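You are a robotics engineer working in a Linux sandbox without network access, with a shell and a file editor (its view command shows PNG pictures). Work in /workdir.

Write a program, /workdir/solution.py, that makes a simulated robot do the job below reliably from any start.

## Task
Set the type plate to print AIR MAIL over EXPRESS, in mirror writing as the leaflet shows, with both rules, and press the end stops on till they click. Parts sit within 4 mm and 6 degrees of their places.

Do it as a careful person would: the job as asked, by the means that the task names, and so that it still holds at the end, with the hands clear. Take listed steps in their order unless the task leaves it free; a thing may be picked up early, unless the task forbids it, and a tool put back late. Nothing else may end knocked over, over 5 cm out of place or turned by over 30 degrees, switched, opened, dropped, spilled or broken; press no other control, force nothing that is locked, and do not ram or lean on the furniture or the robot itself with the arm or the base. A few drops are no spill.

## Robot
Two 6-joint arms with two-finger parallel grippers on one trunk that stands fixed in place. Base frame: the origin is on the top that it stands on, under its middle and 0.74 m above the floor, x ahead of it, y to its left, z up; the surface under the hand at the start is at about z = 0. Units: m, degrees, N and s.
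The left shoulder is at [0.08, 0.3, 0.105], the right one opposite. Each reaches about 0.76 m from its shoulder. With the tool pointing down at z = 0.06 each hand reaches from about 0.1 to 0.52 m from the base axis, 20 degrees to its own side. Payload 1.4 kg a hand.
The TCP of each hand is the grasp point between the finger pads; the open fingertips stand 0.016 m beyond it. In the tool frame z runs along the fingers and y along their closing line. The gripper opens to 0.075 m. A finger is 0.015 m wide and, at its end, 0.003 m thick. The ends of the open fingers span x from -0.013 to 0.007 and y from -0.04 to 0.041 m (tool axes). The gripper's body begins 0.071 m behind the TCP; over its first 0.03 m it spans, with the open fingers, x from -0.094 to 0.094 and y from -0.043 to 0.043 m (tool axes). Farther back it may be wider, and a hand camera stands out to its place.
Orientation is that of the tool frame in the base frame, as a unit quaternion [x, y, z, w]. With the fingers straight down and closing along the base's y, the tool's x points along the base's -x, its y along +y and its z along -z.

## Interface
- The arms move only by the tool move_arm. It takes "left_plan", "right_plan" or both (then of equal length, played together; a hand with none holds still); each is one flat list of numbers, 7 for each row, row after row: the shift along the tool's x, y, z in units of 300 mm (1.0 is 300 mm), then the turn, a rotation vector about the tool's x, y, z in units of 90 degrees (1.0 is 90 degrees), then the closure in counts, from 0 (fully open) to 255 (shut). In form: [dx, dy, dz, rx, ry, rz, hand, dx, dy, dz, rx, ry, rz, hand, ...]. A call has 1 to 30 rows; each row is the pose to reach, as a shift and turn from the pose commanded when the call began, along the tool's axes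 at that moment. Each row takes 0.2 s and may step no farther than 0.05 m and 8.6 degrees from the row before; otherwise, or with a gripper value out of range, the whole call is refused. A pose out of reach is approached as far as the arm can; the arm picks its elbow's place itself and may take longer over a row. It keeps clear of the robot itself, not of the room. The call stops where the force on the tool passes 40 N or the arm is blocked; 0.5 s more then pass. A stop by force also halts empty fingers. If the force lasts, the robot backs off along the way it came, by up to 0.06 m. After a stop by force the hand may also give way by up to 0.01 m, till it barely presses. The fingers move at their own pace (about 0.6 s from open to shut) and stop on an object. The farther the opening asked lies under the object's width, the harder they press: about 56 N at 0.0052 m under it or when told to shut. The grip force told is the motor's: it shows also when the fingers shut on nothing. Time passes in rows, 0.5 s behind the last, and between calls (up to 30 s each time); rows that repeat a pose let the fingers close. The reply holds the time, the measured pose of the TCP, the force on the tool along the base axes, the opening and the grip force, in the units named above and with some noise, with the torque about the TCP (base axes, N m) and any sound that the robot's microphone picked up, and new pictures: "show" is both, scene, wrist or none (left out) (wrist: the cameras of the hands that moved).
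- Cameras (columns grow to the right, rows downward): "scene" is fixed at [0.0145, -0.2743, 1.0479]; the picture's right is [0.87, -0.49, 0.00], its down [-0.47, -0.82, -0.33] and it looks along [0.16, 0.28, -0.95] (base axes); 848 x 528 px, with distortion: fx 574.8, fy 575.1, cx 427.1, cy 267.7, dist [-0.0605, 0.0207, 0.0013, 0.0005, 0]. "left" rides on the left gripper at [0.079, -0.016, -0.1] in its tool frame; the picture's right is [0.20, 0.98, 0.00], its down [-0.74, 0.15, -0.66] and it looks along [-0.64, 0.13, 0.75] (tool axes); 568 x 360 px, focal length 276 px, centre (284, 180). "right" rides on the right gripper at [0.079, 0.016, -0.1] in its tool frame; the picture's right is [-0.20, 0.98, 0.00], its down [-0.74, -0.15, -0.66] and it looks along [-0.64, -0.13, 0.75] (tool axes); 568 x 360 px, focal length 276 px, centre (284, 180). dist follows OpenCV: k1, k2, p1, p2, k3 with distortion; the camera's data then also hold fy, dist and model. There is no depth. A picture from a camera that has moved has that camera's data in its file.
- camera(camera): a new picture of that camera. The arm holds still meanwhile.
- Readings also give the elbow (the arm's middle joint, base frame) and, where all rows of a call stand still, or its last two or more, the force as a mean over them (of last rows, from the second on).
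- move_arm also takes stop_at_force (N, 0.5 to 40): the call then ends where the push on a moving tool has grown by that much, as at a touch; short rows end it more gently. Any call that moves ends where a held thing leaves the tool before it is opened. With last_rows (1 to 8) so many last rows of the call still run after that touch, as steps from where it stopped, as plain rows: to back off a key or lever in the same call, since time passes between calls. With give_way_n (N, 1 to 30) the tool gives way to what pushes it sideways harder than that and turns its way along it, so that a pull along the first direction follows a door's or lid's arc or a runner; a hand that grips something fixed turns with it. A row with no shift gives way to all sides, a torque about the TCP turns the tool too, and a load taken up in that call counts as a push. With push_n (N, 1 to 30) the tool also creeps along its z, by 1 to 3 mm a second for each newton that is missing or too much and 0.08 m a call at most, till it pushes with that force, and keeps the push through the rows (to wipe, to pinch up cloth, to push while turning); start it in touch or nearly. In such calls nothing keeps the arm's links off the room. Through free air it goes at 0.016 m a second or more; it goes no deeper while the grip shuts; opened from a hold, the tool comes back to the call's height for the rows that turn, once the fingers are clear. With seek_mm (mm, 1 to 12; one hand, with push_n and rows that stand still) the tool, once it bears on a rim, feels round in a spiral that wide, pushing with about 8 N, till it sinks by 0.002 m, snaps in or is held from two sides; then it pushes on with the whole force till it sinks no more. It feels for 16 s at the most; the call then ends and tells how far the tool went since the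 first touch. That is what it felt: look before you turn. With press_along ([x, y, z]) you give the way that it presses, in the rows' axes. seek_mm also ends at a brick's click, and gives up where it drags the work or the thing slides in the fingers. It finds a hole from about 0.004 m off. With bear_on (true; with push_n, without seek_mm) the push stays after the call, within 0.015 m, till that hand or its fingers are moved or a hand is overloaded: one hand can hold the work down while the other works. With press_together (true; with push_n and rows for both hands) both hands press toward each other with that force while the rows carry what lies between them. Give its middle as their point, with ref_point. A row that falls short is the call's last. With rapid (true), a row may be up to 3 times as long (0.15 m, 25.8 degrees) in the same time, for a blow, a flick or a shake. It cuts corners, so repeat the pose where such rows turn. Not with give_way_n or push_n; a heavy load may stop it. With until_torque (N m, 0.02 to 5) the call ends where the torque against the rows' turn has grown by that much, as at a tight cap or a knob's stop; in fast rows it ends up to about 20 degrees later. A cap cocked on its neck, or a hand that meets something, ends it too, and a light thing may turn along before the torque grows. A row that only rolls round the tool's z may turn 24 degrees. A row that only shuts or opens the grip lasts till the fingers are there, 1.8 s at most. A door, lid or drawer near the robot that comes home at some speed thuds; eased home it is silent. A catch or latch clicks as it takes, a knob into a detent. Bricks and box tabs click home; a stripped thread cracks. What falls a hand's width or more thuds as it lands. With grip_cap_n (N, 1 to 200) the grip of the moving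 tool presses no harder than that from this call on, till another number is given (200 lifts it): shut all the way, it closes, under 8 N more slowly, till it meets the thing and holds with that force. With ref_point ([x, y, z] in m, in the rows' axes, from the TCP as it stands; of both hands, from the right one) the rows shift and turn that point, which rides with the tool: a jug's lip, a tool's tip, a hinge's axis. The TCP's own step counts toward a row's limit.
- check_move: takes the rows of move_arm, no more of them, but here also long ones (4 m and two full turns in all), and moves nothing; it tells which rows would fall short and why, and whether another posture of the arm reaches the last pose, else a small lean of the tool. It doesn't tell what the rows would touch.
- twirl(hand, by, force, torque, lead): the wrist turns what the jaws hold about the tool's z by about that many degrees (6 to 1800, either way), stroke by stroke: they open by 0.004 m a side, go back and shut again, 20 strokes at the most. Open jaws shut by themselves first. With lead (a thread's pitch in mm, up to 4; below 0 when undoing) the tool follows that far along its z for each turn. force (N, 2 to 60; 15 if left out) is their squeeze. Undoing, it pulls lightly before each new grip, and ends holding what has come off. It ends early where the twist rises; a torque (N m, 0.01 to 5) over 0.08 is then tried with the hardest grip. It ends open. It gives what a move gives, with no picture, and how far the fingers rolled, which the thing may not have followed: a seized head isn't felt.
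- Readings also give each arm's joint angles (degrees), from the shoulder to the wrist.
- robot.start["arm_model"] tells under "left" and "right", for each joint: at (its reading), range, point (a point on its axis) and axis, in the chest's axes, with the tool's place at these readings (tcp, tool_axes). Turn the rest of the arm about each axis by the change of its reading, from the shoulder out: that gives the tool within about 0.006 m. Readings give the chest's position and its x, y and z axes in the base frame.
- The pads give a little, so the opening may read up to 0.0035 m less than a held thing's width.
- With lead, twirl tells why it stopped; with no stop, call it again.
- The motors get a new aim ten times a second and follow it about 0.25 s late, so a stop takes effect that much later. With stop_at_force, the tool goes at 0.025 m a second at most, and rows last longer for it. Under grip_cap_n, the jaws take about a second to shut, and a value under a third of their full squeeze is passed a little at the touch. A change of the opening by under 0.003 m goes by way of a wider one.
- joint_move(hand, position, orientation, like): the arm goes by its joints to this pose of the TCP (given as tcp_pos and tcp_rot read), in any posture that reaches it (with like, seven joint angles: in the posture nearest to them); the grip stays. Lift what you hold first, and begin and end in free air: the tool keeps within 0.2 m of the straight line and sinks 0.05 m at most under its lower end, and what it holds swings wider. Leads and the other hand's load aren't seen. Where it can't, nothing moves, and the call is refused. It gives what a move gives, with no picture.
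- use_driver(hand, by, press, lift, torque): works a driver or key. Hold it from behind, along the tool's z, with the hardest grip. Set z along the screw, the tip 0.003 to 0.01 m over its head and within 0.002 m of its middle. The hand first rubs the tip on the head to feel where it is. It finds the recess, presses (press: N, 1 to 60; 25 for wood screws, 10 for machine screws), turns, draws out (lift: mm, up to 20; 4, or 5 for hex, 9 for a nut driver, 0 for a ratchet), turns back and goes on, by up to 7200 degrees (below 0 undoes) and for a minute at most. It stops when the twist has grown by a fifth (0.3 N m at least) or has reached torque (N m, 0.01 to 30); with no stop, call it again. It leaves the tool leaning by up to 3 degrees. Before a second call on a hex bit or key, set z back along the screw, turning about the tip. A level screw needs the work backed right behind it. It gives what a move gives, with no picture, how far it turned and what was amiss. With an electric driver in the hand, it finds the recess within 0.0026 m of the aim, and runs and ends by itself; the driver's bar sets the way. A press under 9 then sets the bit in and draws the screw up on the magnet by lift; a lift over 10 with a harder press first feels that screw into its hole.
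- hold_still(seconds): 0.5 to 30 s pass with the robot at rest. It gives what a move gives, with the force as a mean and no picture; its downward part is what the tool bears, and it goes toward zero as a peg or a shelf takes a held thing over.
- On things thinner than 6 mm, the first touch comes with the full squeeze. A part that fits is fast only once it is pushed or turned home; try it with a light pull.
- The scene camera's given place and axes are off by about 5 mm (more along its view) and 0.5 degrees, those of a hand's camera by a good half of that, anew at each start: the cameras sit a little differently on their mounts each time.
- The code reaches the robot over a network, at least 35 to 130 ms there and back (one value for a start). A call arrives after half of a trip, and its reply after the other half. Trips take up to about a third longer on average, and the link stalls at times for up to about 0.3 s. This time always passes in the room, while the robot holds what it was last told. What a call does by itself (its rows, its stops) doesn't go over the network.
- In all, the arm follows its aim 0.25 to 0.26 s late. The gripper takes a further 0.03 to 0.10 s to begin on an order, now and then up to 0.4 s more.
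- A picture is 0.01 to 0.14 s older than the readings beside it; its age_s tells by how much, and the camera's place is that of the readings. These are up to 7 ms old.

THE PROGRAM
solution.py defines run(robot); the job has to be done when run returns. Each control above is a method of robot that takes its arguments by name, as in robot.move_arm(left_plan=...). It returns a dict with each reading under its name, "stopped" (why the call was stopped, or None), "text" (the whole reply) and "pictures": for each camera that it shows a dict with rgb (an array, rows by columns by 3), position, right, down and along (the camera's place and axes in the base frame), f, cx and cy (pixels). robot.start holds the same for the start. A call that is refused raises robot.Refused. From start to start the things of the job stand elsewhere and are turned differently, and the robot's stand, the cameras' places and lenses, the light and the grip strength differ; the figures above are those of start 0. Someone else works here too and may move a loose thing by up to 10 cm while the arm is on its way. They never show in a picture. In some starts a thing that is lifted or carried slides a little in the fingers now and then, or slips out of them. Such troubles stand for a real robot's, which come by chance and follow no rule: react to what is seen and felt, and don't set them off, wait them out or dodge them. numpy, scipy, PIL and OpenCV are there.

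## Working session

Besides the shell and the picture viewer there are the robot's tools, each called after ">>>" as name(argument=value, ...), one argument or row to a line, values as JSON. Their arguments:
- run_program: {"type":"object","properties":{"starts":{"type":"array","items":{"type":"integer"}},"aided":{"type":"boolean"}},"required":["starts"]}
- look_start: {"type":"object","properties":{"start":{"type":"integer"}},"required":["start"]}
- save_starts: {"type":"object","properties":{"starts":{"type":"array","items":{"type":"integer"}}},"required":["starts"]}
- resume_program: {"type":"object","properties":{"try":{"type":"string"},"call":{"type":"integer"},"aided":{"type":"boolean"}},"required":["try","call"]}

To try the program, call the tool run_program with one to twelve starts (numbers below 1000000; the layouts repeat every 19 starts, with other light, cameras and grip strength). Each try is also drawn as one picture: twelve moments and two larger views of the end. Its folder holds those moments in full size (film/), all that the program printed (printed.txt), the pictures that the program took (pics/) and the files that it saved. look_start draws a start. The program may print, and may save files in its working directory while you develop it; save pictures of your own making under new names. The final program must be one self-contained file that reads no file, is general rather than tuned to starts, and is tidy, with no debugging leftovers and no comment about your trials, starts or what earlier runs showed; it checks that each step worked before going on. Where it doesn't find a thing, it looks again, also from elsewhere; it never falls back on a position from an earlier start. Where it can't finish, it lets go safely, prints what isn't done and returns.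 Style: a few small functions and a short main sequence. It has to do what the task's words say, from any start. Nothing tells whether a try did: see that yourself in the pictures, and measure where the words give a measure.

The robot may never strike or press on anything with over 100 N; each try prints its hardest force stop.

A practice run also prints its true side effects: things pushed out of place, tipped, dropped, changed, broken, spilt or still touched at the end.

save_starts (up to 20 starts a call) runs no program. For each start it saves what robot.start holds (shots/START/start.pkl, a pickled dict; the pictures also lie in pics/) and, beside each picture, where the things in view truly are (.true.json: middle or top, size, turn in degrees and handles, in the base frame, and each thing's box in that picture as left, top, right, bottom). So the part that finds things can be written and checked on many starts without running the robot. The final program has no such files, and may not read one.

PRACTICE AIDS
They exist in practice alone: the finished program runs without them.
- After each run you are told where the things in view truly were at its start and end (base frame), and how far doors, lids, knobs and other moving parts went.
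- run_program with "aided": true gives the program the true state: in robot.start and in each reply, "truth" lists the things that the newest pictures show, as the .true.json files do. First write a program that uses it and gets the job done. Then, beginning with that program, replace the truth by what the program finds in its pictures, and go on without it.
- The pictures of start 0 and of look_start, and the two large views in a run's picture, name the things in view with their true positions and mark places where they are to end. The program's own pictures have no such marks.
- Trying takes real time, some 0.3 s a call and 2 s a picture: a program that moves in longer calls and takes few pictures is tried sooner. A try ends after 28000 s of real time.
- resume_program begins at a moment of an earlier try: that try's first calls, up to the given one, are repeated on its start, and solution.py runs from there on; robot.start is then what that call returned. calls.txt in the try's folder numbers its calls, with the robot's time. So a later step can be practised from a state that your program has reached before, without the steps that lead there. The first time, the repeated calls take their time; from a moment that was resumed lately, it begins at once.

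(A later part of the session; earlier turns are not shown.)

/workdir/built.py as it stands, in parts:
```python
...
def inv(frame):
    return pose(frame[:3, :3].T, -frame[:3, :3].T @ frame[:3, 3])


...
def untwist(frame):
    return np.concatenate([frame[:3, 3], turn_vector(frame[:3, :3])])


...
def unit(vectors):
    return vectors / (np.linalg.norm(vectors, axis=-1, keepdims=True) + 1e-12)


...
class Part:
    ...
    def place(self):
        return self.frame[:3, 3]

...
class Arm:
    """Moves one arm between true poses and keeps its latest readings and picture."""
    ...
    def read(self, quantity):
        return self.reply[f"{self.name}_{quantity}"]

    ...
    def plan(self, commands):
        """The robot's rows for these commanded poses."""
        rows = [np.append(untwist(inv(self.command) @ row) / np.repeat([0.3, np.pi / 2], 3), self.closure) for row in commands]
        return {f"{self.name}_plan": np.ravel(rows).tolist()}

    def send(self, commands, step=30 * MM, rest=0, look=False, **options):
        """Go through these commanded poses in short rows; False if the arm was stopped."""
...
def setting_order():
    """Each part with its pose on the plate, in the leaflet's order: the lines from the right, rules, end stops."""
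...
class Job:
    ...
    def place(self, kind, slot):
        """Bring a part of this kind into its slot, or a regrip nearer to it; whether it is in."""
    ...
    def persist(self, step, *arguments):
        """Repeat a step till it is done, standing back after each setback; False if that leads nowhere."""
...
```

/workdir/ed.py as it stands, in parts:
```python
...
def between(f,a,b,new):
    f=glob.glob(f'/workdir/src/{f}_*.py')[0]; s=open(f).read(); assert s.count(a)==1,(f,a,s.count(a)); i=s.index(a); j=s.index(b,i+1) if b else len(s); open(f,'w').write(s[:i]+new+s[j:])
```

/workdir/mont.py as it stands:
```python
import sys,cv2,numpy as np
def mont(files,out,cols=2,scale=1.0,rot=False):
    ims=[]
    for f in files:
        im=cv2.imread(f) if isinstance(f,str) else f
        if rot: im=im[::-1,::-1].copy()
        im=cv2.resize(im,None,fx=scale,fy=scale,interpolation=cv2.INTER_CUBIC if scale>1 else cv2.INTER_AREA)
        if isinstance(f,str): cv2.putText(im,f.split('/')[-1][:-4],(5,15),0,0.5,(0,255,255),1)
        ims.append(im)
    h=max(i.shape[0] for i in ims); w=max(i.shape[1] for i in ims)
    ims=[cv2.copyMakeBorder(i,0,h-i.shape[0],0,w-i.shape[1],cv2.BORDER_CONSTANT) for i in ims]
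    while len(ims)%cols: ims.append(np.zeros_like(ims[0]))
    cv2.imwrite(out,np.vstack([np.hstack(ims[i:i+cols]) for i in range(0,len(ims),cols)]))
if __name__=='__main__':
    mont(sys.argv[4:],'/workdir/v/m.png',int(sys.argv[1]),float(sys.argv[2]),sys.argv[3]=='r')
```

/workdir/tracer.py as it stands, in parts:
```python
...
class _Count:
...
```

```bash
cd /workdir && cat src/j_hand.py; cat tracer.py build.py ed.py show.py
```

```text
# ---------------------------------------------------------------- looking, picking and setting

TRAVEL_HEIGHT = 75 * MM
NUDGES = np.array([[0, 0], [0, 0], [0, 0.7], [0, -0.7], [0, 0], [-1, 0], [1, 0], [-1, 1], [1, -1], [-1, -1], [1, 1]]) * MM
PLATE_LOOKS = [(0.11, 0, 0.04), (0.09, 35 * DEG, 0.04), (0.08, -35 * DEG, 0.04), (0.13, 15 * DEG, 0.08), (0.1, -15 * DEG, 0)]
EXACT = np.array([0.3 * MM] * 3 + [0.1 * DEG] * 3)


class Setback(Exception):
    """A step has not worked; the job goes on from a fresh look."""


def between_pads(seen, planned):
    """Pose of a part in the tool frame once the pads have centred and squared it."""
    change = untwist(seen @ inv(planned))
    frame = pose(turn(change[3:] * [0, 1, 0]) @ planned[:3, :3], seen[:3, 3])
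    frame[1, 3] = planned[1, 3]
    return frame


class Setter(Arm):
    """An arm that looks at, picks, carries and sets parts."""

    def __init__(self, robot, name, bench):
        super().__init__(robot, name)
        self.bench = bench
        self.parked = self.calibrated = False
        self.held = self.hold = self.grasp = self.width = self.plate = None

    def check(self, fine, trouble):
        if not fine:
            raise Setback(trouble)

    def lift(self):
        if self.tool[2, 3] < TRAVEL_HEIGHT - 10 * MM:
            self.rise(TRAVEL_HEIGHT + 5 * MM - self.tool[2, 3], step=10 * MM)
        if self.adrift:
            self.anchor()

    def travel(self, goal, look=True):
        self.parked = False
        self.lift()
        self.check(self.move(*plan_path(self, self.bench, goal), rest=2 * look, look=look), "the way is blocked")

    def tuck(self, swing):
        """Draw the hand in toward the arm's axis and swing it there."""
        now = polar(self.side, self.tool)[0]
        self.travel(tucked_pose(self.side, np.clip(now * self.side, -50 * DEG, np.pi) * self.side), look=False)
        self.travel(tucked_pose(self.side, swing), look=False)

    def park(self):
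        if not self.parked:
            self.tuck(parking_swing(self, self.bench))
            self.parked = True

    def look_at(self, point, height, aside=0.0, back=0.0):
        """Take a steep look at a point, if that is within reach."""
        cost, tool = plan_look(self, self.bench, point, height, aside, back)
        if cost < 3:
            self.travel(tool)
        return cost < 3

    def reaches(self, tool):
        """Whether the hand gets down to this pose without meeting the robot, with a little to spare."""
        nearer = shift(*unit((arm_root(self.side) - tool[:3, 3]) * [1, 1, 0]) * 4 * MM) @ tool
        return not any(self.falls_short(*plan_path(self, self.bench, drawn_back(tool, HOVER))[::-3][::-1], tool, nearer)[-3:])

    def take_plate(self, fit):
        """Correct the arm's calibration, or else the map, by a fit of the plate, and keep the plate as this hand sees it."""
        trace("plate", self, fit.hits, fit.share, fit.least_share, untwist(inv(self.bench.plate) @ fit.frame))
        if fit.hits < 16 or fit.share < 0.5 or fit.least_share < 0.3:
            self.calibrated = False
            raise Setback("the plate is not where it was")
        seen = inv(self.tool) @ fit.frame
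        self.calibration.learn(self.joints, fit, self.bench.plate, EXACT)
        self.plate = self.tool @ seen
        self.bench.plate = levelled(self.plate)

    def see_plate(self):
        view = self.view().without([apply(self.tool @ self.hold, self.held.shape.hull)] if self.held else [])
        self.take_plate(self.bench.fit_plate(view, self.bench.plate, IN_SIGHT / [1, 1, 1, 2, 2, 2]))

    def search_plate(self):
        """Look for the plate near its place on the map; while it is empty, weigh which way round it lies."""
        bench, fits = self.bench, self.bench.seek_plate(self.view())
        trace("way round", self, [(fit.hits, round(float(fit.share), 2)) for fit in fits])
        if max(fit.share for fit in fits) < 0.8:
            return False
        bench.way_round += fits[0].hits - fits[-1].hits
        if bench.way_round < 0:
            bench.plate, bench.way_round, fits = bench.plate @ HALF_TURN, -bench.way_round, fits[::-1]
        self.take_plate(fits[0])
        return True

    def calibrate(self):
        """Learn the arm's errors from three good looks at the plate."""
        good = 0
        for height, aside, back in PLATE_LOOKS:
            good += good < 3 and self.look_at(self.bench.plate[:3, 3], height, aside, back) and self.search_plate()
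        self.check(good >= 2, "the plate is not where it was")
        self.calibrated = True

    def doubt_calibration(self):
        self.calibration.covariance, self.calibrated = self.calibration.prior, False

    def see_parts(self, point, half=0.13):
        """Bring the map up to date from the present picture; returns the parts seen."""
        return self.bench.note_parts(self.view(), point, half)

    def see_part(self, part, reaches):
        """Refine the pose of a part on the table, and learn from it how the hand stands to the table."""
        fit = fit_edges(self.view(), part.shape.edges, part.frame, IN_SIGHT, reaches)
        trace("part", self, part, fit.hits, fit.share, untwist(inv(part.frame) @ fit.frame))
        if fit.share < 0.55:
            return False
        seen = inv(self.tool) @ fit.frame
        self.calibration.learn(self.joints, fit, levelled(fit.frame), [0.01, 0.01, (1 if part.kind in BLOCK_KINDS else 5) * MM, DEG, DEG, 0.1])
        frame = fit_edges(self.view(), part.shape.edges, levelled(self.tool @ seen), ON_TABLE, (4, 3, 2)).frame
        part.frame = flat_pose(*frame[:2, 3], yaw_of(part.frame if part.kind == "stop" else frame))
        return True

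    def view_of(self, frame, plate):
        """The present view without the set parts that stand before this pose."""
        view = self.view()
        eye = view.camera[:2, 3]
        nearest = np.linalg.norm(frame[:2, 3] - eye) - 8 * MM
        return view.without([hull for hull in self.bench.placed_hulls(plate) if np.linalg.norm(hull.mean(0)[:2] - eye) < nearest])

    def see_held(self, widely=False):
        """Follow the part in the fingers, at the distance from the camera that it had at the grip; whether it has stayed."""
        self.check(self.read("opening") > self.width - 5 * MM, "the part has slipped out")
        frame, grasp = self.tool @ self.hold, self.tool @ self.grasp
        view = self.view_of(frame, self.bench.plate)
        sight, closing = unit(apply(inv(frame), view.camera[:3, 3]) - UP * BODY), self.hold[1, :3]
        across = np.cross(sight, closing)
        leeway = np.diag(np.r_[0, 0, 0, 0.005 + 0.005 * np.abs(closing)] ** 2)
        leeway[:3, :3] = sum(np.outer(way, way) for way in (3 * MM * across, 0.3 * MM * sight, 0.7 * MM * closing))
        fits = [fit_edges(view, self.held.shape.edges, grasp, leeway, (5, 3, 2), frame @ shift(*across * slide * MM))
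                for slide in ((0, -3, 3, -6, 6, -9, 9) if widely else (0,))]
        fit = max(fits, key=lambda fit: fit.hits if fit is not fits[0] else 1.3 * fit.hits + 3)
        self.hold = inv(self.tool) @ fit.frame
        trace("held", self, [fit.hits for fit in fits], fit.share, untwist(inv(self.grasp) @ self.hold))
        return np.linalg.norm((self.hold - self.grasp)[:3, 3]) < 4 * MM and (fit.share > 0.25 or not widely)

    def approach(self, move):
        """Hover over a part and make sure that it is the one expected, lying as expected."""
        part, kind, part.frame = move.part, move.part.kind, move.frame
        self.travel(drawn_back(move.tool(part.frame), HOVER))
        self.see_parts(part.place)
        self.check(part in self.bench.parts and part.kind == kind, "the part is not the one expected")
        if not self.see_part(part, (10, 6, 4, 2)):
            if not self.look_at(part.place, 0.07) or part not in self.see_parts(part.place):
                self.bench.forget(part)
            raise Setback("the part is not where it was")
        change = untwist(inv(move.frame) @ part.frame)
        self.check(np.linalg.norm(change[:2]) < 20 * MM and abs(change[5]) < 12 * DEG, "the part lies otherwise")

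    def pick(self, move):
        part, grip = move.part, move.grip
        self.open_to(grip.opening(move.skew))
        self.approach(move)
        for height in (17 * MM, 0, 0, 0, 0):
            target = drawn_back(move.tool(part.frame), height)
            self.check(self.move(target, step=10 * MM, rest=2, look=True), "the way down is blocked")
            self.check(self.see_part(part, (8, 4, 3, 2)), "the part has moved")
            if (np.abs(self.tool - move.tool(part.frame))[:3, 3] < 2.5 * MM).all():
                break
        else:
            raise Setback("the hand does not get to the part")
        self.hold = self.grasp = between_pads(inv(self.tool) @ part.frame @ grip.swing(move.skew), inv(grip.tool))
        trace("grasp", self, untwist(grip.tool @ self.grasp))
        self.grip(0)
        trace("grip", self, 1000 * (self.read("opening") - grip.width))
        if not -3.5 * MM < self.read("opening") - grip.width < 2 * MM:
            self.grip(grip.opening(move.skew))
            raise Setback("the grip has missed")
        self.held, self.width = part, grip.width
        self.bench.forget(part)
        self.send([drawn_back(self.command, HOVER)], step=15 * MM, rest=1, look=True)
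        self.see_held(widely=True)

    def let_go(self):
        """Open a little, so as to touch no neighbour, and draw back."""
        self.grip(self.width + 9 * MM)
        part, self.held = self.held, None
        self.rise(22 * MM, step=11 * MM)
        self.open_to(FULL_OPENING)
        self.rise(8 * MM, rest=3, look=True)
        return part

    def put_down(self, spot):
        self.travel(drawn_back(spot @ inv(self.hold), HOVER))
        self.see_held(widely=True)
        self.move(raised(spot @ inv(self.hold), 8 * MM))
        self.move(raised(spot @ inv(self.hold), -3 * MM), step=4 * MM)
        self.held.put_at(levelled(self.tool @ self.hold))
        self.held.regrips += 1
        self.bench.parts.append(self.held)
        self.let_go()

    def lay_aside(self):
        """Put what the hand still holds down on a free spot."""
        if self.read("opening") > self.width - 5 * MM:
            frames, room = self.bench.free_frames(self.held.kind)
            cost = grip_cost(self, self.bench, frames, Grip(inv(self.hold), self.width))
            self.put_down(frames.reshape(-1, 4, 4)[(cost + lying_cost(self.bench, frames, room)).argmin()])
        self.held = None

    def miss(self, target):
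        """How far the held part is seen to be from a pose on the plate."""
        high = target[2, 3] > PLATE_FLOOR + RELIEF
        if high or self.held.kind != "stop":
            self.check(self.see_held(widely=high), "the part has slid in the fingers")
        self.see_plate()
        return untwist(inv(self.plate @ target) @ self.tool @ self.hold)

    def bring(self, target, step=10 * MM):
        self.move(self.plate @ target @ inv(self.hold), step=step, rest=2, look=True)
        return self.miss(target)

    def aim(self, target, tolerance):
        """Bring the held part to a pose over the plate by sight; False if it rests on something."""
        for _ in range(6):
            miss = self.bring(target)
            trace("aim", self, miss)
            if (np.abs(miss) < tolerance).all() or miss[2] > 5 * MM:
                break
        return miss[2] < 5 * MM

    def sink(self, entry):
        """Lower the held block or rule into its channel; whether it is down."""
        length = self.held.shape.half[0]
        along = 0.8 * MM if self.held.kind == "rule" else 2 * MM
        height = (12.5 if self.held.kind == "rule" else 11) * MM
        if not self.aim(raised(entry, height), [along, 0.8 * MM, 2 * MM, 0.03, 0.03, min(0.025, 0.6 * MM / length)]):
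            return False
        self.rise(-height - 7 * MM, step=2 * MM, look=True)
        miss = self.miss(entry)
        trace("sunk", self, miss, self.read("wrist_force"))
        return miss[2] + abs(miss[4]) * length < 4 * MM

    def close_up(self, slot):
        """Slide the held block along its channel till it lies against its neighbour."""
        self.rise(6 * MM, look=True)
        for _ in range(5):
            miss = self.miss(slot)
            trace("slide", self, miss, self.read("wrist_force"))
            if miss[0] > -1.0 * MM:
                return
            self.send([shift(*self.plate[:3, 0] * (2 * MM - miss[0])) @ self.command], step=2 * MM, rest=1, look=True)

    def press_on(self, slot):
        """Lower the held end stop over its pin and press it home; whether it clicked."""
        if not self.aim(raised(slot, 17 * MM), [1.2 * MM, 1.2 * MM, 2.5 * MM, 0.03, 0.03, 1]):
            return False
        above_tip = self.bring(raised(slot, 5 * MM), 2 * MM)[2] + 5 * MM - PIN_HEIGHT
        trace("stop down", self, self.miss(slot), self.read("wrist_force"))
        if above_tip > -3 * MM:
            self.correct_range(above_tip if above_tip < 4 * MM else 0)
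            return False
        for force in (22, 32):
            self.send([], rest=5, push_n=force, seek_mm=2, press_along=(self.tool[:3, :3].T @ -UP).tolist(), look=True)
            trace("stop pressed", self, "snap" in self.reply["text"], self.miss(slot), self.read("wrist_force"))
            if "snap" in self.reply["text"]:
                return True
        return False

    def correct_range(self, too_high):
        """A touch has shown the held part to be lower than it seems: it lies farther along the line of sight."""
        sight = self.hold[:3, 3] - self.mount[:3, 3]
        farther = shift(*sight * too_high / -(self.tool[2, :3] @ sight))
        self.hold, self.grasp = farther @ self.hold, farther @ self.grasp

    def entry(self, slot):
        """Where the held part goes down: a block leaves a gap to its neighbour."""
        if self.held.kind not in BLOCK_KINDS:
            return slot
        line = [part.place[0] - PITCH for part in self.bench.placed if abs(part.place[1] - slot[1, 3]) < 10 * MM]
        return shift(min(line + [slot[0, 3]]) - 5 * MM, *slot[1:3, 3])

    def set_in(self, slot):
        entry = self.entry(slot)
        self.travel(raised(self.bench.plate @ entry @ inv(self.hold), HOVER - 5 * MM))
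        self.miss(raised(entry, HOVER))
        seat = self.press_on if self.held.kind == "stop" else self.sink
        for nudge in NUDGES[:5 if self.held.kind in BLOCK_KINDS else None]:
            self.aim(raised(entry, 27 * MM), [2 * MM, 2 * MM, 3 * MM, 1, 1, 1])
            if seat(entry @ shift(*nudge)):
                break
            self.rise(20 * MM, step=8 * MM)
        else:
            raise Setback("the part does not go in")
        if self.held.kind in BLOCK_KINDS:
            self.close_up(slot)
        self.held.frame = slot
        self.bench.placed.append(self.let_go())
import os as _os; _os.environ['OMP_NUM_THREADS']='1'
import pickle as _pk, time as _tm, numpy as _np
_np.set_printoptions(precision=1,suppress=True,linewidth=200)
_U=_np.r_[[1000]*3,[57.296]*3]; _log=open('log.pkl','wb'); _txt=open('trace.txt','w'); _n=[0]
def _f(x):
    if isinstance(x,_np.ndarray) and x.shape==(6,): return str(x*_U)
    if isinstance(x,_np.ndarray) and x.shape==(4,4): return f'({x[0,3]:.3f},{x[1,3]:.3f},{_np.degrees(yaw_of(x)):.0f})'
    if isinstance(x,float): return f'{x:.2f}'
    c=type(x).__name__
    if c=='Setter': return x.name[0].upper()+f" t={x.reply['time_s']:.1f}"
    if c=='Part': return x.kind+_f(x.frame)
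    if c=='Bench': return f"plate {_f(x.plate)} "+' '.join(_f(p) for p in sorted(x.parts,key=lambda p:p.kind))
    if c=='Move': return f"{x.part.kind} cost {x.cost:.2f} {x.arm.name} {_f(x.frame)} lean {_np.degrees(_np.arccos(-x.grip.tool[2,2]))*_np.sign(x.grip.tool[2,0]*-1+1e-9):.0f} w {x.grip.width*1000:.0f} mid {_np.abs(x.grip.middle).max()*1000:.0f} skew {x.skew*57.3:.0f} spot {None if x.sets else _f(x.goal)}"
    return str(x)
def trace(tag,*a):
    print(_n[0],tag,*[_f(x) for x in a],file=_txt,flush=True)
    e=dict(tag=tag,n=_n[0]); _n[0]+=1
    if a and type(a[0]).__name__=='Setter':
        s=a[0]; e.update(h=s.name,pic={k:v for k,v in s.picture.items() if k!='rgb'} if s.picture else None,tool=s.tool,mount=s.mount,gains=s.gains,plate=s.bench.plate,opening=s.read('opening'),set=[(p.kind,p.frame) for p in s.bench.placed],joints=s.joints,cal=s.calibration.state)
        if s.held: e.update(H=s.hold,kind=s.held.kind,grasp=s.grasp)
        for x in a:
            if type(x).__name__=='Part': e.update(frame=x.frame,kind=x.kind)
    if a and type(a[0]).__name__=='Bench': e.update(tall=_np.int16(a[0].tall_room*1000),free=_np.int16(a[0].free_room*1000),plate=a[0].plate,parts=[(p.kind,p.frame) for p in a[0].parts])
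    _pk.dump(e,_log); _log.flush()
import io as _io; _say=open('texts.txt','w')
class _Count:
    def __init__(s,r): s._r=r; s.start=r.start; s.Refused=r.Refused; s.n=0
    def __getattr__(s,k):
        f=getattr(s._r,k)
        def g(**a):
            s.n+=1; r=f(**a)
            print(s.n,f'#{_n[0]}',k,' | '.join(l for l in r['text'].split('\n') if not l.startswith(('left_','right_','chest'))),file=_say,flush=True); return r
        return g
class _P(_pk.Pickler):
    def persistent_id(s,o):
        if isinstance(o,_Count): return 'robot'
        if isinstance(o,type) and o.__module__==__name__: return o.__name__
        if isinstance(o,_np.ndarray) and o.dtype==_np.uint8 and o.ndim==3: return 'None'
def _save(job,tag):
    import zlib; b=_io.BytesIO(); _P(b).dump(job); open(f'state_{job.robot.n:04d}_{tag}.z','wb').write(zlib.compress(b.getvalue()))
def _load(text,robot):
    import zlib,base64
    class U(_pk.Unpickler):
        def persistent_load(s,k): return robot if k=='robot' else None if k=='None' else globals()[k]
    job=U(_io.BytesIO(zlib.decompress(base64.b64decode(text)))).load()
    for a in job.arms: a.picture=None
    return job
import dev,sys,re,glob,base64
code=dev.load(); args=sys.argv[1:]
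if 'final' in args:
    code=open('/workdir/header.txt').read()+re.sub(r'(?m)^ *trace\(.*\n','',code)
else:
    tail='''
_run,_place=run,Job.place
def run(robot): _run(_Count(robot))
def _p(self,kind,*a): _save(self,kind); return _place(self,kind,*a)
Job.place=_p
'''
    if args and args[0]=='resume':
        f=glob.glob(f'/workdir/runs/{args[1]}*/state_{int(args[2]):04d}*')[0]; args=args[3:]
        tail+=f"_STATE={base64.b64encode(open(f,'rb').read())!r}\ndef _init(self,robot): self.__dict__.update(_load(_STATE,robot).__dict__)\nJob.__init__=_init\nJob.prepare=lambda self:True\n"
    code=open('/workdir/tracer.py').read()+code+tail+'\n'.join(args)+'\n'
open('/workdir/solution.py','w').write(code); compile(code,'s','exec'); print(len(code.split('\n')),'lines')
import glob
def sub(f,a,b):
    f=glob.glob(f'/workdir/src/{f}_*.py')[0]; s=open(f).read(); assert s.count(a)==1,(f,a,s.count(a)); open(f,'w').write(s.replace(a,b))
def between(f,a,b,new):
    f=glob.glob(f'/workdir/src/{f}_*.py')[0]; s=open(f).read(); assert s.count(a)==1,(f,a,s.count(a)); i=s.index(a); j=s.index(b,i+1) if b else len(s); open(f,'w').write(s[:i]+new+s[j:])
from u import *
import cv2
_B=dev.module('z')
from built import *
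import built
built.trace=lambda *a:None
U=np.r_[[1/MM]*3,[1/DEG]*3]
def rdir(n): return glob.glob(f'/workdir/runs/{n}*')[0]
def LOG(n):
    d=rdir(n); f=open(d+'/log.pkl','rb'); L=[]
    while True:
        try: L.append(pickle.load(f))
        except Exception: break
    if isinstance(L[0],list): return L[0]
    idx={}
    for j in sorted(glob.glob(d+'/pics/*.json')):
        if 'true' in j: continue
        m=json.load(open(j))
        if 'position' in m: idx[tuple(np.round(list(m['position'])+list(m['right'])+[m.get('age_s',0)],4))]=j[:-5]+'.png'
    for e in L:
        if e.get('pic'): p=e['pic']; e['file']=idx.get(tuple(np.round(list(p['position'])+list(p['right'])+[p.get('age_s',0)],4)))
    return L
def pic(e):
    if 'rgb' in e['pic']: return e['pic']
    return dict(e['pic'],rgb=cv2.imread(e['file'])[...,::-1])
def vw(e): T=e['tool']; return View(pic(e),T@e['mount'],e['gains']).without([apply(T,b) for b in hand_bodies(e['opening'])],3)
def draw(v,F,E,im,S,reach=2):
    e,n,t,f=find_edges(v,F,E,reach); p=v.project(apply(F,e[:,:3]))
    for a,b,nn,ff in zip(p,t,n,f): cv2.circle(im,tuple(np.round((a+.5)*S-.5).astype(int).tolist()),2 if S>2 else 1,(0,255,0) if ff and abs((a-b)@nn)<.9 else (255,0,255),-1)
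def bench_of(e):
    b=Bench(); b.plate=e['plate']; b.placed=[Part(k,F) for k,F in e['set']]; return b
def platefit(e,v):
    keep=[]; f0=built.fit_edges
    def spy(v,m,*a): keep.append(m(None)); return f0(v,m,*a)
    built.fit_edges=spy; f=bench_of(e).fit_plate(v,e['plate'],IN_SIGHT/[1,1,1,2,2,2]); built.fit_edges=f0
    return f,keep[0]
def ov(e,S=2,crop=None,plate=True,marks=True):
    T=e['tool']; v=vw(e)
    im=cv2.resize(bgr(pic(e)['rgb']*e['gains']*1.2),None,fx=S,fy=S,interpolation=cv2.INTER_CUBIC)
    if marks:
        cs,_=cv2.findContours(np.uint8(cv2.resize(v.clear,None,fx=S,fy=S)<.5),0,1); cv2.drawContours(im,cs,-1,(255,200,0),1)
        F=e['frame'] if 'frame' in e else T@e['H'] if 'H' in e else None
        if F is not None: draw(v,F,SHAPES[e['kind']].edges(apply(inv(F),v.camera[:3,3])),im,S); v=v.without([apply(F,SHAPES[e['kind']].hull)])
        if plate: f,lm=platefit(e,v); draw(v,f.frame,lm,im,S)
    if crop: x0,y0,x1,y1=crop; im=im[int(y0*S):int(y1*S),int(x0*S):int(x1*S)].copy()
    cv2.putText(im,f"{e.get('n','')} {e['tag']}",(5,15),0,.5,(0,255,255),1); return im
if __name__=='__main__':
    L=LOG(sys.argv[1])
    mont([ov(L[abs(int(i))],float(sys.argv[3]),eval(sys.argv[4]),marks=i[0]!='-') for i in sys.argv[5:]],'v/m.png',int(sys.argv[2]))
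```

```bash
cd /workdir; cat sm.py fin.py tr.sh; ls runs | tail -20; python3 fin.py 035_start11 035_start14 035_start18 035_start6
```

```text
import sys,glob,re,collections,numpy as np
for pat in sys.argv[1:]:
  for d in sorted(glob.glob(f'/workdir/runs/{pat}*')):
    try: T=open(d+'/trace.txt').read().split('\n')
    except Exception: continue
    out=[];cur=None
    for l in T:
        w=l.split()
        if len(w)<2: continue
        if w[1]=='move': cur=collections.Counter(); out.append([f"{w[0]}:{w[2]}/{w[5][0]}"+('>' if 'None' not in l else '')+(f"${w[4]}" if float(w[4])>3 else ''),cur,''])
        elif cur is not None:
            cur[w[1] if w[1]!='stop' else w[2]]+=1
            if w[1]=='setback': out[-1][2]+=f" !!{w[0]} {' '.join(w[2:])[:40]}!!"
        elif w[1]=='setback': out.append([f"!!{' '.join(w[2:])[:40]}",collections.Counter(),''])
    print(d.split('/')[-1],' '.join(a+(f"[a{c['aim']}]" if c['aim']>6 else '')+(f"[x{c['sunk']+c['down']}]" if c['sunk']+c['down']>1 else '')+s for a,c,s in out))
from show import *
ims=[]
for pat in sys.argv[1:]:
  for d in sorted(glob.glob(f'runs/{pat}*')):
    P=sorted(p for p in glob.glob(d+'/pics/*.png')); W=[p for p in P if 'scene' not in p][-1]; S=[p for p in P if 'scene' in p][-1]
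    a=cv2.imread(W)[:260,40:530]; m=json.load(open(S[:-4]+'.json')); m['rgb']=cv2.imread(S)[...,::-1]
    v=View(m,camera_pose(m)); F=[e['plate'] for e in LOG(d.split('/')[-1]) if e.get('plate') is not None][-1] if os.path.exists(d+'/log.pkl') else flat_pose(.33,-.02,-np.pi/2)
    g=np.stack(np.meshgrid(np.linspace(-.14,.14,300),np.linspace(.12,-.12,260),[.025]),-1)[:,:,0]
    b=bgr(sample(np.float32(m['rgb']),v.project(apply(F,g)))*1.2)
    im=np.hstack([bgr(a[...,::-1]*1.25),b]); cv2.putText(im,d.split('/')[-1],(5,15),0,.5,(0,255,255)); ims.append(im)
mont(ims,'v/m.png',2)
#!/bin/bash
# tr.sh RUN regex [from] [to]
grep -E "^[0-9]+ ($2)" runs/$1*/trace.txt | awk -v a=${3:-0} -v b=${4:-99999} '$1>=a && $1<=b' | sed -E 's/ +/ /g; s/\[ /[/g; s/ \]/]/g' | cut -c1-${W:-170}
030_start1
030_start4
030_start7
030_start8
031_start10
031_start12
031_start13
031_start15
031_start17
031_start9
032_start15
033_start9
034_start11
034_start14
034_start18
034_start6
035_start11
035_start14
035_start18
035_start6
```

View /workdir/start0/pics/000_scene.png

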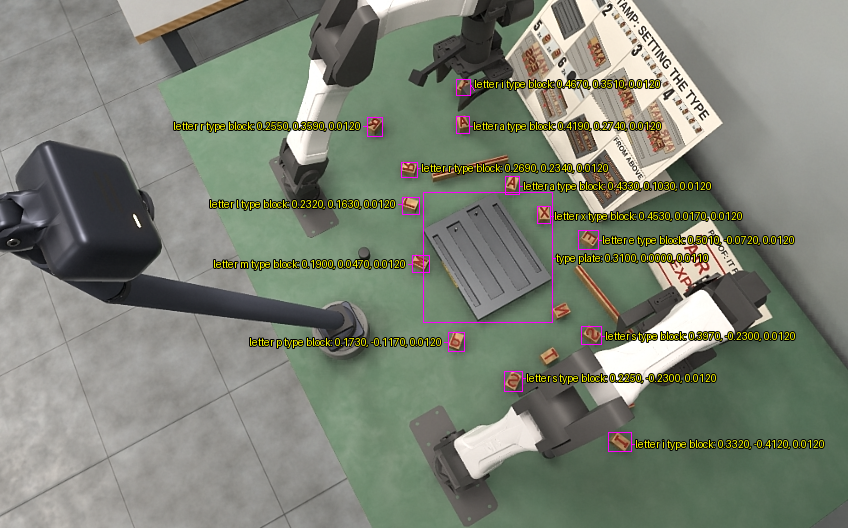

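View /workdir/v/m.png

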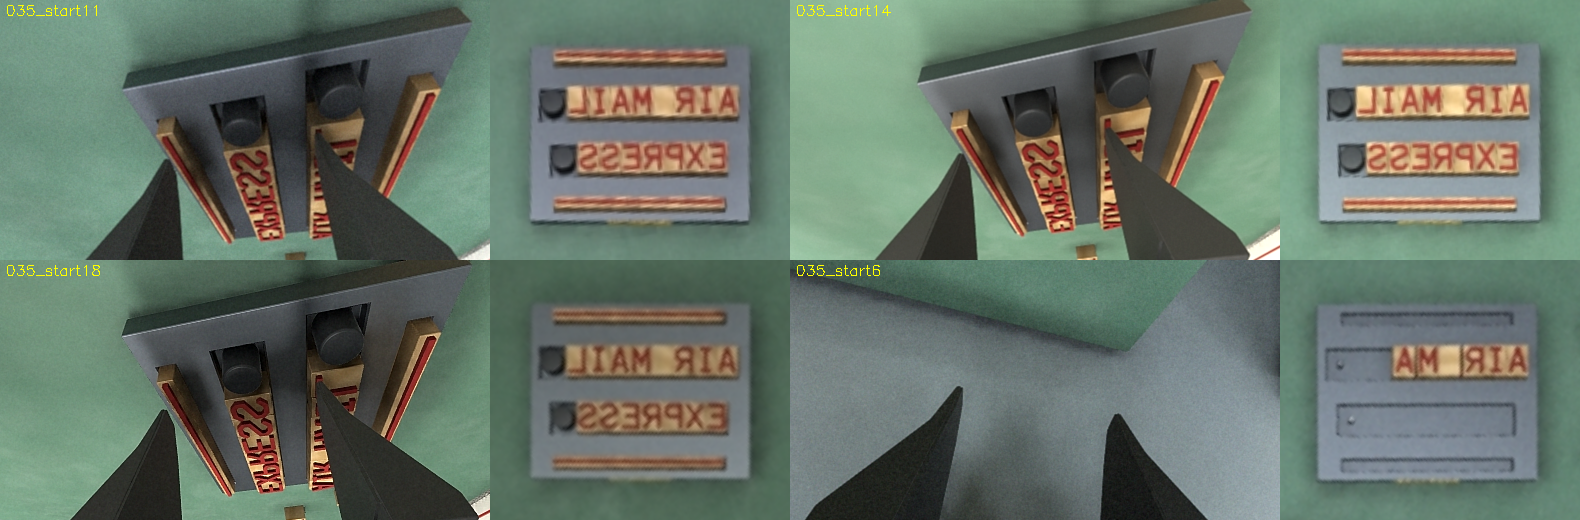

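```bash
cd /workdir && python3 sm.py 035; grep -h check_move runs/035_start1*/texts.txt | cut -c1-420 | grep -v "All rows\|all rows" | sed -E 's/^[0-9]+ #[0-9]+ //' | awk '{k=$0; gsub(/[0-9.]+/,"N",k); if(!(k in s)){s[k]=1; print}}' | head -20
```

```text
035_start11 15:A/r 39:I/r 66:R/r 90:blank/r> 98:blank/r 122:M/r 155:A/r 185:I/r 212:L/l 236:E/r 266:X/r 290:P/r> 299:P/r 300:P/r 301:P/r> 309:P/r 339:R/r> 347:R/r 371:E/r> 379:E/r 403:S/r 430:S/r> 440:S/r 464:rule/r 482:rule/r>$3.08 490:rule/r 511:stop/r 531:stop/r
035_start14 15:A/r 39:I/r 63:R/r 93:blank/r> 101:blank/r 128:M/r> 136:M/r 137:M/r 138:M/r 139:M/r> 147:M/r 174:A/l> 182:A/r 206:I/r> 214:I/r 244:L/r 271:E/r 295:X/r 319:P/r> 327:P/r 328:P/r 329:P/r> 337:P/r 367:R/r 391:E/r 418:S/r> 426:S/r 453:S/r> 461:S/r 485:rule/r[x2] 515:rule/r>$5.59 523:rule/r[x2] 556:stop/r 576:stop/r
035_start18 15:A/r 39:I/r !!40 the part is not the one expected!! 42:I/r> 50:I/r 77:R/r 110:blank/r 137:M/r> 145:M/r 172:A/r> 180:A/r 207:I/r> 215:I/r 242:L/r> 250:L/r 251:L/r 252:L/r> 260:L/r 284:E/r 311:X/r 341:P/r> 349:P/r 376:R/r> 384:R/r 411:E/l> 412:E/l>$3.41 413:E/l>$4.05 414:E/l>$4.41 415:E/l>$5.07 423:E/r 450:S/r !!458 the part has slid in the fingers!! 462:S/r 489:S/r>$7.13 !!493 the part has moved!! 495:S/r>$8.62 !!502 the hand does not get to the part!! 504:S/r>$5.66 512:S/r 539:rule/r 566:rule/r> 575:rule/r 576:rule/r 577:rule/r 578:rule/r 596:stop/r 616:stop/r> 624:stop/r
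035_start6 16:A/r 43:I/r !!49 the part has slipped out!! !!52 the way is blocked!! 54:I/r 81:R/r 105:blank/r !!107 the part is not where it was!! 109:blank/r !!112 the part has moved!! 114:blank/r 115:blank/r !!117 the part is not where it was!! 119:blank/r !!130 the part has slid in the fingers!! 134:blank/r !!136 the part is not where it was!! 138:blank/r !!141 the part has moved!! 143:blank/r 173:M/r> 181:M/r 214:A/r> 222:A/r !!257 the way is blocked!! !!260 no I is found!! !!263 no I is found!! !!267 the way is blocked!! !!271 the way is blocked!! !!274 no I is found!! !!277 no I is found!! !!280 no I is found!! !!283 no I is found!! !!286 no I is found!!
check_move every row is in reach
check_move right hand would fall short: row 9, 10, 11 (row 9: joint 6 at its end (1 is at the shoulder); short by 0.002 m and 156.0 degrees; another posture of the arm reaches the last pose)
check_move right hand would fall short: row 10, 11 (row 10: joint 6 at its end (1 is at the shoulder); short by 0.024 m and 159.0 degrees; another posture of the arm reaches the last pose)
check_move left hand would fall short: row 10, 11 (row 10: the arm would meet the robot's body; short by 0.024 m and 0.0 degrees; another posture of the arm reaches the last pose)
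check_move left hand would fall short: row 9, 10, 11, 12, 13 (row 9: joint 6 at its end (1 is at the shoulder); short by 0.039 m and 184.0 degrees; another posture of the arm reaches the last pose)
check_move left hand would fall short: row 10, 11, 12, 13, 14, 15 (row 10: joint 6 at its end (1 is at the shoulder); short by 0.032 m and 186.0 degrees; another posture of the arm reaches the last pose)
check_move left hand would fall short: row 10, 11 (row 10: the arm would meet the robot's body; short by 0.035 m and 0.0 degrees; no clear posture reaches the last pose from here; it does with the tool turned by [20.0, 16.0, -15.0] degrees about the base axes)
```

```bash
cd /workdir && grep -n "check_move" runs/035_start14/texts.txt | grep "short" | cut -c1-200; ls runs/035_start14/*.z | xargs -n1 basename | tr '\n' ' '; W=130 ./tr.sh 035_start14 "move" 125 150; cat e6.py; cat u.py dev.py
```

```text
120:120 #137 check_move right hand would fall short: row 9, 10, 11 (row 9: joint 6 at its end (1 is at the shoulder); short by 0.002 m and 155.0 degrees; another posture of the arm reaches the last po
122:122 #138 check_move right hand would fall short: row 9, 10, 11 (row 9: joint 6 at its end (1 is at the shoulder); short by 0.002 m and 155.0 degrees; another posture of the arm reaches the last po
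124:124 #139 check_move right hand would fall short: row 9, 10, 11 (row 9: joint 6 at its end (1 is at the shoulder); short by 0.002 m and 154.0 degrees; another posture of the arm reaches the last po
292:292 #328 check_move right hand would fall short: row 10, 11 (row 10: joint 6 at its end (1 is at the shoulder); short by 0.024 m and 159.0 degrees; another posture of the arm reaches the last pose
294:294 #329 check_move right hand would fall short: row 10, 11 (row 10: joint 6 at its end (1 is at the shoulder); short by 0.023 m and 158.0 degrees; another posture of the arm reaches the last pose
state_0019_A.z state_0037_I.z state_0054_R.z state_0073_blank.z state_0087_blank.z state_0105_M.z state_0119_M.z state_0139_M.z state_0157_A.z state_0173_A.z state_0192_I.z state_0206_I.z state_0225_L.z state_0243_E.z state_0260_X.z state_0277_P.z state_0291_P.z state_0309_P.z state_0328_R.z state_0345_E.z state_0363_S.z state_0377_S.z state_0395_S.z state_0409_S.z state_0426_rule.z state_0446_rule.z state_0460_rule.z state_0481_stop.z state_0497_stop.z 128 move M cost 1.07 right (0.258,-0.275,125) lean 15 w 28 mid 3 skew 0 spot (0.255,-0.180,120)
136 move M cost 0.01 right (0.255,-0.180,120) lean 15 w 28 mid 3 skew 0 spot None
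137 move M cost 0.11 right (0.255,-0.180,120) lean 25 w 28 mid 3 skew 0 spot None
138 move M cost 0.57 right (0.255,-0.180,120) lean 35 w 28 mid 3 skew 0 spot None
139 move M cost 2.07 right (0.255,-0.180,120) lean 15 w 20 mid 0 skew 0 spot (0.435,-0.405,60)
147 move M cost 0.01 right (0.435,-0.405,60) lean 15 w 28 mid 3 skew 0 spot None
def run(robot):
    job=Job(_Count(robot)); a=job.use(job.arms[0]); a.open_to(.04)
    for lean,roll,r in ((45,0,.53),(55,0,.55),(62,0,.56),(70,0,.58),(70,90,.6),(78,90,.6)):
        T=lambda z: tool_pose((.06+r*np.cos(.45),.3+r*np.sin(.45),z),.45,lean*DEG)@flat_pose(0,0,roll*DEG)
        if roll: a.open_to(0)
        a.move(blend(a.tool,T(.12),.5),T(.12)); a.move(T(.07)); out=[]
        for z in np.arange(.066,-.01,-.004):
            a.send([a.command_for(T(z),a.joints)],rest=1); out.append(f'{z*1000:.0f}:{a.tool[2,3]*1000:.1f}')
            if a.tool[2,3]-z>.009: break
        t=a.tool; print(lean,roll,'true lean %.1f'%(np.arccos(-t[2,2])/DEG),'row',np.round(t[2],3).tolist(),*out[-7:],a.read('wrist_force'),a.read('torque'))
        a.view(); job.robot.camera(camera='scene')
        a.rise(.06)
import os; os.environ['OMP_NUM_THREADS']='1'
import dev,pickle,json,glob,time,sys
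from mont import mont
import numpy as np
np.set_printoptions(precision=2,suppress=True,linewidth=190)
STARTS=sorted(int(s) for s in os.listdir('/workdir/shots'))
def start(n): return pickle.load(open(f'/workdir/shots/{n}/start.pkl','rb'))
def truth(n,cam='scene'): return json.load(open(glob.glob(f'/workdir/shots/{n}/pics/*{cam}*.true.json')[0]))['things']
def kind_of(name):
    w=name.split()
    return w[1].upper() if w[0]=='letter' else 'blank' if w[0]=='blank' else 'plate' if 'plate' in name else 'rule' if 'rule' in name else 'stop' if 'stop' in name else name
def joints(s,h):
    j=np.radians(s[h+'_joint angles'])[[0,1,3,4,5,6]]; sd=1 if h=='left' else -1
    return np.array([-sd*j[0],j[1],j[2]-np.pi/2,j[3],sd*(j[4]-np.pi/2),-sd*j[5]])
def bgr(rgb): return np.uint8(np.clip(rgb,0,255))[...,::-1].copy()
import glob,pickle,json,sys
def load(upto='z'):
    code=''
    for f in sorted(glob.glob('/workdir/src/*.py')):
        if f.split('/')[-1][0]<=upto: code+=open(f).read().rstrip('\n')+'\n\n\n'
    return code.rstrip('\n')+'\n'
def module(upto='z'):
    open('/workdir/built.py','w').write(load(upto))
    sys.path.insert(0,'/workdir')
    import built
    return built
```

```bash
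cd /workdir && sed -n 38,62p runs/035_start6/texts.txt | cut -c1-330; W=150 ./tr.sh 035_start6 "." 43 58 | cut -c1-200
```

```text
38 #43 move_arm time_s: 82.8 | right joints allow a turn about the tool's z of: [70.0, -170.0]
39 #43 move_arm time_s: 84.1 | right joints allow a turn about the tool's z of: [70.0, -170.0]
40 #43 move_arm time_s: 85.5 | right joints allow a turn about the tool's z of: [70.0, -170.0]
41 #44 check_move every row is in reach
42 #44 check_move every row is in reach
43 #44 move_arm time_s: 87.1 | right joints allow a turn about the tool's z of: [70.0, -170.0]
44 #44 move_arm time_s: 89.9 | right joints allow a turn about the tool's z of: [50.0, -180.0]
45 #45 move_arm time_s: 91.8 | right joints allow a turn about the tool's z of: [60.0, -180.0]
46 #46 move_arm time_s: 93.3 | right joints allow a turn about the tool's z of: [60.0, -180.0]
47 #48 move_arm time_s: 94.7 | right joints allow a turn about the tool's z of: [60.0, -180.0]
48 #49 move_arm time_s: 96.3 | right joints allow a turn about the tool's z of: [60.0, -180.0]
49 #50 camera taken
50 #51 move_arm time_s: 98.1 | right joints allow a turn about the tool's z of: [60.0, -180.0] | stopped in row 1 (right hand): the held thing left the tool; the commanded pose is now the measured one
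51 #53 joint_move time_s: 98.9
52 #53 move_arm time_s: 101.4 | right joints allow a turn about the tool's z of: [130.0, -130.0]
53 #53 move_arm time_s: 105.2 | right joints allow a turn about the tool's z of: [130.0, -120.0]
54 #53 camera taken
55 #55 check_move every row is in reach
56 #55 check_move every row is in reach
57 #55 move_arm time_s: 112.0 | right joints allow a turn about the tool's z of: [110.0, -120.0]
58 #56 move_arm time_s: 114.0 | right joints allow a turn about the tool's z of: [110.0, -130.0]
59 #57 move_arm time_s: 115.5 | right joints allow a turn about the tool's z of: [110.0, -130.0]
60 #59 move_arm time_s: 117.1 | right joints allow a turn about the tool's z of: [110.0, -130.0]
61 #60 move_arm time_s: 118.8 | right joints allow a turn about the tool's z of: [110.0, -130.0]
62 #61 move_arm time_s: 121.2 | right joints allow a turn about the tool's z of: [60.0, -180.0]
43 move I cost 0.01 right (0.405,-0.060,-25) lean 15 w 28 mid 3 skew 0 spot None
44 part R t=89.9 I(0.405,-0.059,-25) 53 0.98 [-0.4 -0.1 0.5 -0.8 0. 0.7]
45 part R t=91.8 I(0.405,-0.059,-24) 50 0.93 [-0.7 -0.2 0.4 0.2 -0.3 0.1]
46 part R t=93.3 I(0.404,-0.059,-24) 46 0.85 [-0.1 -0.1 -0.5 -0. -0.5 -0.5]
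47 grasp R t=93.3 [-0.3 0. -1.3 0. 0. 0.]
48 grip R t=94.7 -1.00
49 setback the part has slipped out
50 survey plate (0.404,-0.233,-45) A(0.485,-0.053,135) E(0.213,-0.244,-10) E(0.606,-0.200,-35) I(0.599,-0.367,165) L(0.148,-0.117,-65) M(0.530,-0.191,
51 stopped R t=98.1 stopped in row 1 (right hand): the held thing left the tool; the commanded pose is now the measured one [-1.8, -1.2, -0.5]
52 setback the way is blocked
53 survey plate (0.404,-0.233,-45) A(0.485,-0.053,135) E(0.213,-0.244,-10) E(0.606,-0.200,-35) I(0.599,-0.367,165) L(0.148,-0.116,-65) M(0.530,-0.192,
54 move I cost 0.14 right (0.599,-0.367,-15) lean 25 w 28 mid 3 skew 0 spot None
55 part R t=112.0 I(0.601,-0.364,-15) 51 0.94 [0.6 -0. -0.7 0.5 -0.4 -0.4]
56 part R t=114.0 I(0.601,-0.364,-16) 48 0.92 [-0.7 -0.2 0.2 -0.3 -0.7 -0.4]
57 part R t=115.5 I(0.600,-0.364,-16) 43 0.84 [0.2 -0.6 -0.5 -0.3 -0.5 -0.4]
58 grasp R t=115.5 [0.4 0. 1.7 0. -0.3 0.]
```

```bash
cd /workdir && grep -h -o -E "(stopped|Stopped)[^|]*" runs/03*/texts.txt | sed -E 's/[0-9.]+/N/g' | sort | uniq -c | sort -rn | head; grep -h -o -i -E "(sound|heard|micro)[^|]*" runs/03*/texts.txt runs/029*/texts.txt | sed -E 's/[0-9.]+/N/g' | sort | uniq -c | sort -rn | head
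```

```text
     13 stopped in row N (right hand): it sank and bears again, or is held from two sides; the commanded pose is now the measured one
     12 stopped in row N (left hand): the force on the tool passed its limit at N N (the readings are from after the stop); the commanded pose is now the measured one
      7 stopped in row N (left hand): it sank and bears again, or is held from two sides; the commanded pose is now the measured one
      2 stopped in row N (right hand): the held thing left the tool; the commanded pose is now the measured one
      2 stopped in row N (right hand): the arm was blocked (arm near the robot's body); the commanded pose is now the measured one
     26 heard: snap 
```

```bash
cd /workdir && cp -r src src_bak2 && python3 - <<'E'
from ed import *
between('g','    def plan(self, commands):','    def send(','''    def plan(self, commands):
        """The robot's rows for these commanded poses; a long turn goes on past half a circle."""
        rows = [np.zeros(7)]
        for command in commands:
            way, rotation = np.split(untwist(inv(self.command) @ command), 2)
            rotation = min(rotation / (np.pi / 2), rotation / (np.pi / 2) - 4 * unit(rotation),
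                           key=lambda choice: np.linalg.norm(choice - rows[-1][3:6]))
            rows.append(np.r_[way / 0.3, rotation, self.closure])
        return {f"{self.name}_plan": np.ravel(rows[1:]).tolist()}

''')
E
ls runs/035_start6/*.z | head -4; grep -l "held thing left" runs/*/texts.txt; cat > e7.py <<'E'
_grip=Arm.grip
def grip(self,opening,**o):
    if opening==0: o['grip_cap_n']=10
    r=_grip(self,opening,**o); print('grip',self.read('opening'),self.read('grip_force')); return r
Arm.grip=grip
def run(robot):
    job=Job(_Count(robot)); steps=setting_order()[len(job.bench.placed):]
    try: job.place(*steps[0])
    except Setback as e: print(e)
    job.persist(job.stand_back)
E
python3 build.py resume 035_start6 $(ls runs/035_start6/*.z | sed -n 2p | sed -E 's/.*state_0*([0-9]+)_.*/\1/') "$(cat e7.py)"
```

```text
runs/035_start6/state_0020_A.z
runs/035_start6/state_0040_I.z
runs/035_start6/state_0054_I.z
runs/035_start6/state_0071_R.z
runs/030_start4/texts.txt
runs/035_start6/texts.txt
1793 lines
```

>>> resume_program(
  try="runs/035_start6",
  call=40,
)

```text
start 6: the program ran to its end; ended at 107 s after 14 calls; force stops 0; side effects: none; picture: runs/036_start6/film.png
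truly, at the start (base frame, m): type plate middle [0.396, -0.24, 0.011], turned -45.0 degrees; letter a type block middle [0.478, -0.063, 0.012], turned 138.0 degrees; letter i type block middle [0.591, -0.373, 0.012], turned 164.0 degrees; letter r type block middle [0.19, -0.143, 0.012], turned -120.0 degrees; blank type block middle [0.587, -0.564, 0.01], turned -107.0 degrees; letter m type block middle [0.522, -0.198, 0.012], turned 116.0 degrees; letter a type block middle [0.339, -0.077, 0.012], turned -58.0 degrees; letter i type block middle [0.398, -0.069, 0.012], turned 157.0 degrees; letter l type block middle [0.141, -0.125, 0.012], turned -64.0 degrees; letter e type block middle [0.597, -0.206, 0.012], turned -38.0 degrees; letter x type block middle [0.281, 0.068, 0.012], turned -65.0 degrees; letter p type block middle [0.278, -0.46, 0.012], turned 23.0 degrees; letter r type block middle [0.339, -0.388, 0.012], turned 27.0 degrees; letter e type block middle [0.206, -0.252, 0.012], turned -8.0 degrees; letter s type block middle [0.484, -0.398, 0.012], turned 72.0 degrees; letter s type block middle [0.534, -0.491, 0.012], turned -105.0 degrees
truly, at the end (base frame, m): type plate middle [0.396, -0.24, 0.011], turned -45.0 degrees; letter a type block middle [0.478, -0.063, 0.012], turned 138.0 degrees; letter i type block middle [0.591, -0.373, 0.012], turned 164.0 degrees; letter r type block middle [0.19, -0.143, 0.012], turned -120.0 degrees; blank type block middle [0.587, -0.564, 0.01], turned -107.0 degrees; letter m type block middle [0.522, -0.198, 0.012], turned 116.0 degrees; letter a type block middle [0.473, -0.28, 0.021], turned -45.0 degrees; letter i type block middle [0.308, -0.038, 0.01], turned -153.0 degrees; letter l type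 block middle [0.141, -0.125, 0.012], turned -64.0 degrees; letter e type block middle [0.597, -0.206, 0.012], turned -38.0 degrees; letter x type block middle [0.281, 0.068, 0.012], turned -65.0 degrees; letter p type block middle [0.278, -0.46, 0.012], turned 23.0 degrees; letter r type block middle [0.339, -0.388, 0.012], turned 27.0 degrees; letter e type block middle [0.206, -0.252, 0.012], turned -8.0 degrees; letter s type block middle [0.484, -0.398, 0.012], turned 72.0 degrees; letter s type block middle [0.534, -0.491, 0.012], turned -105.0 degrees
grip 0.0277 9.2
the way is blocked
```

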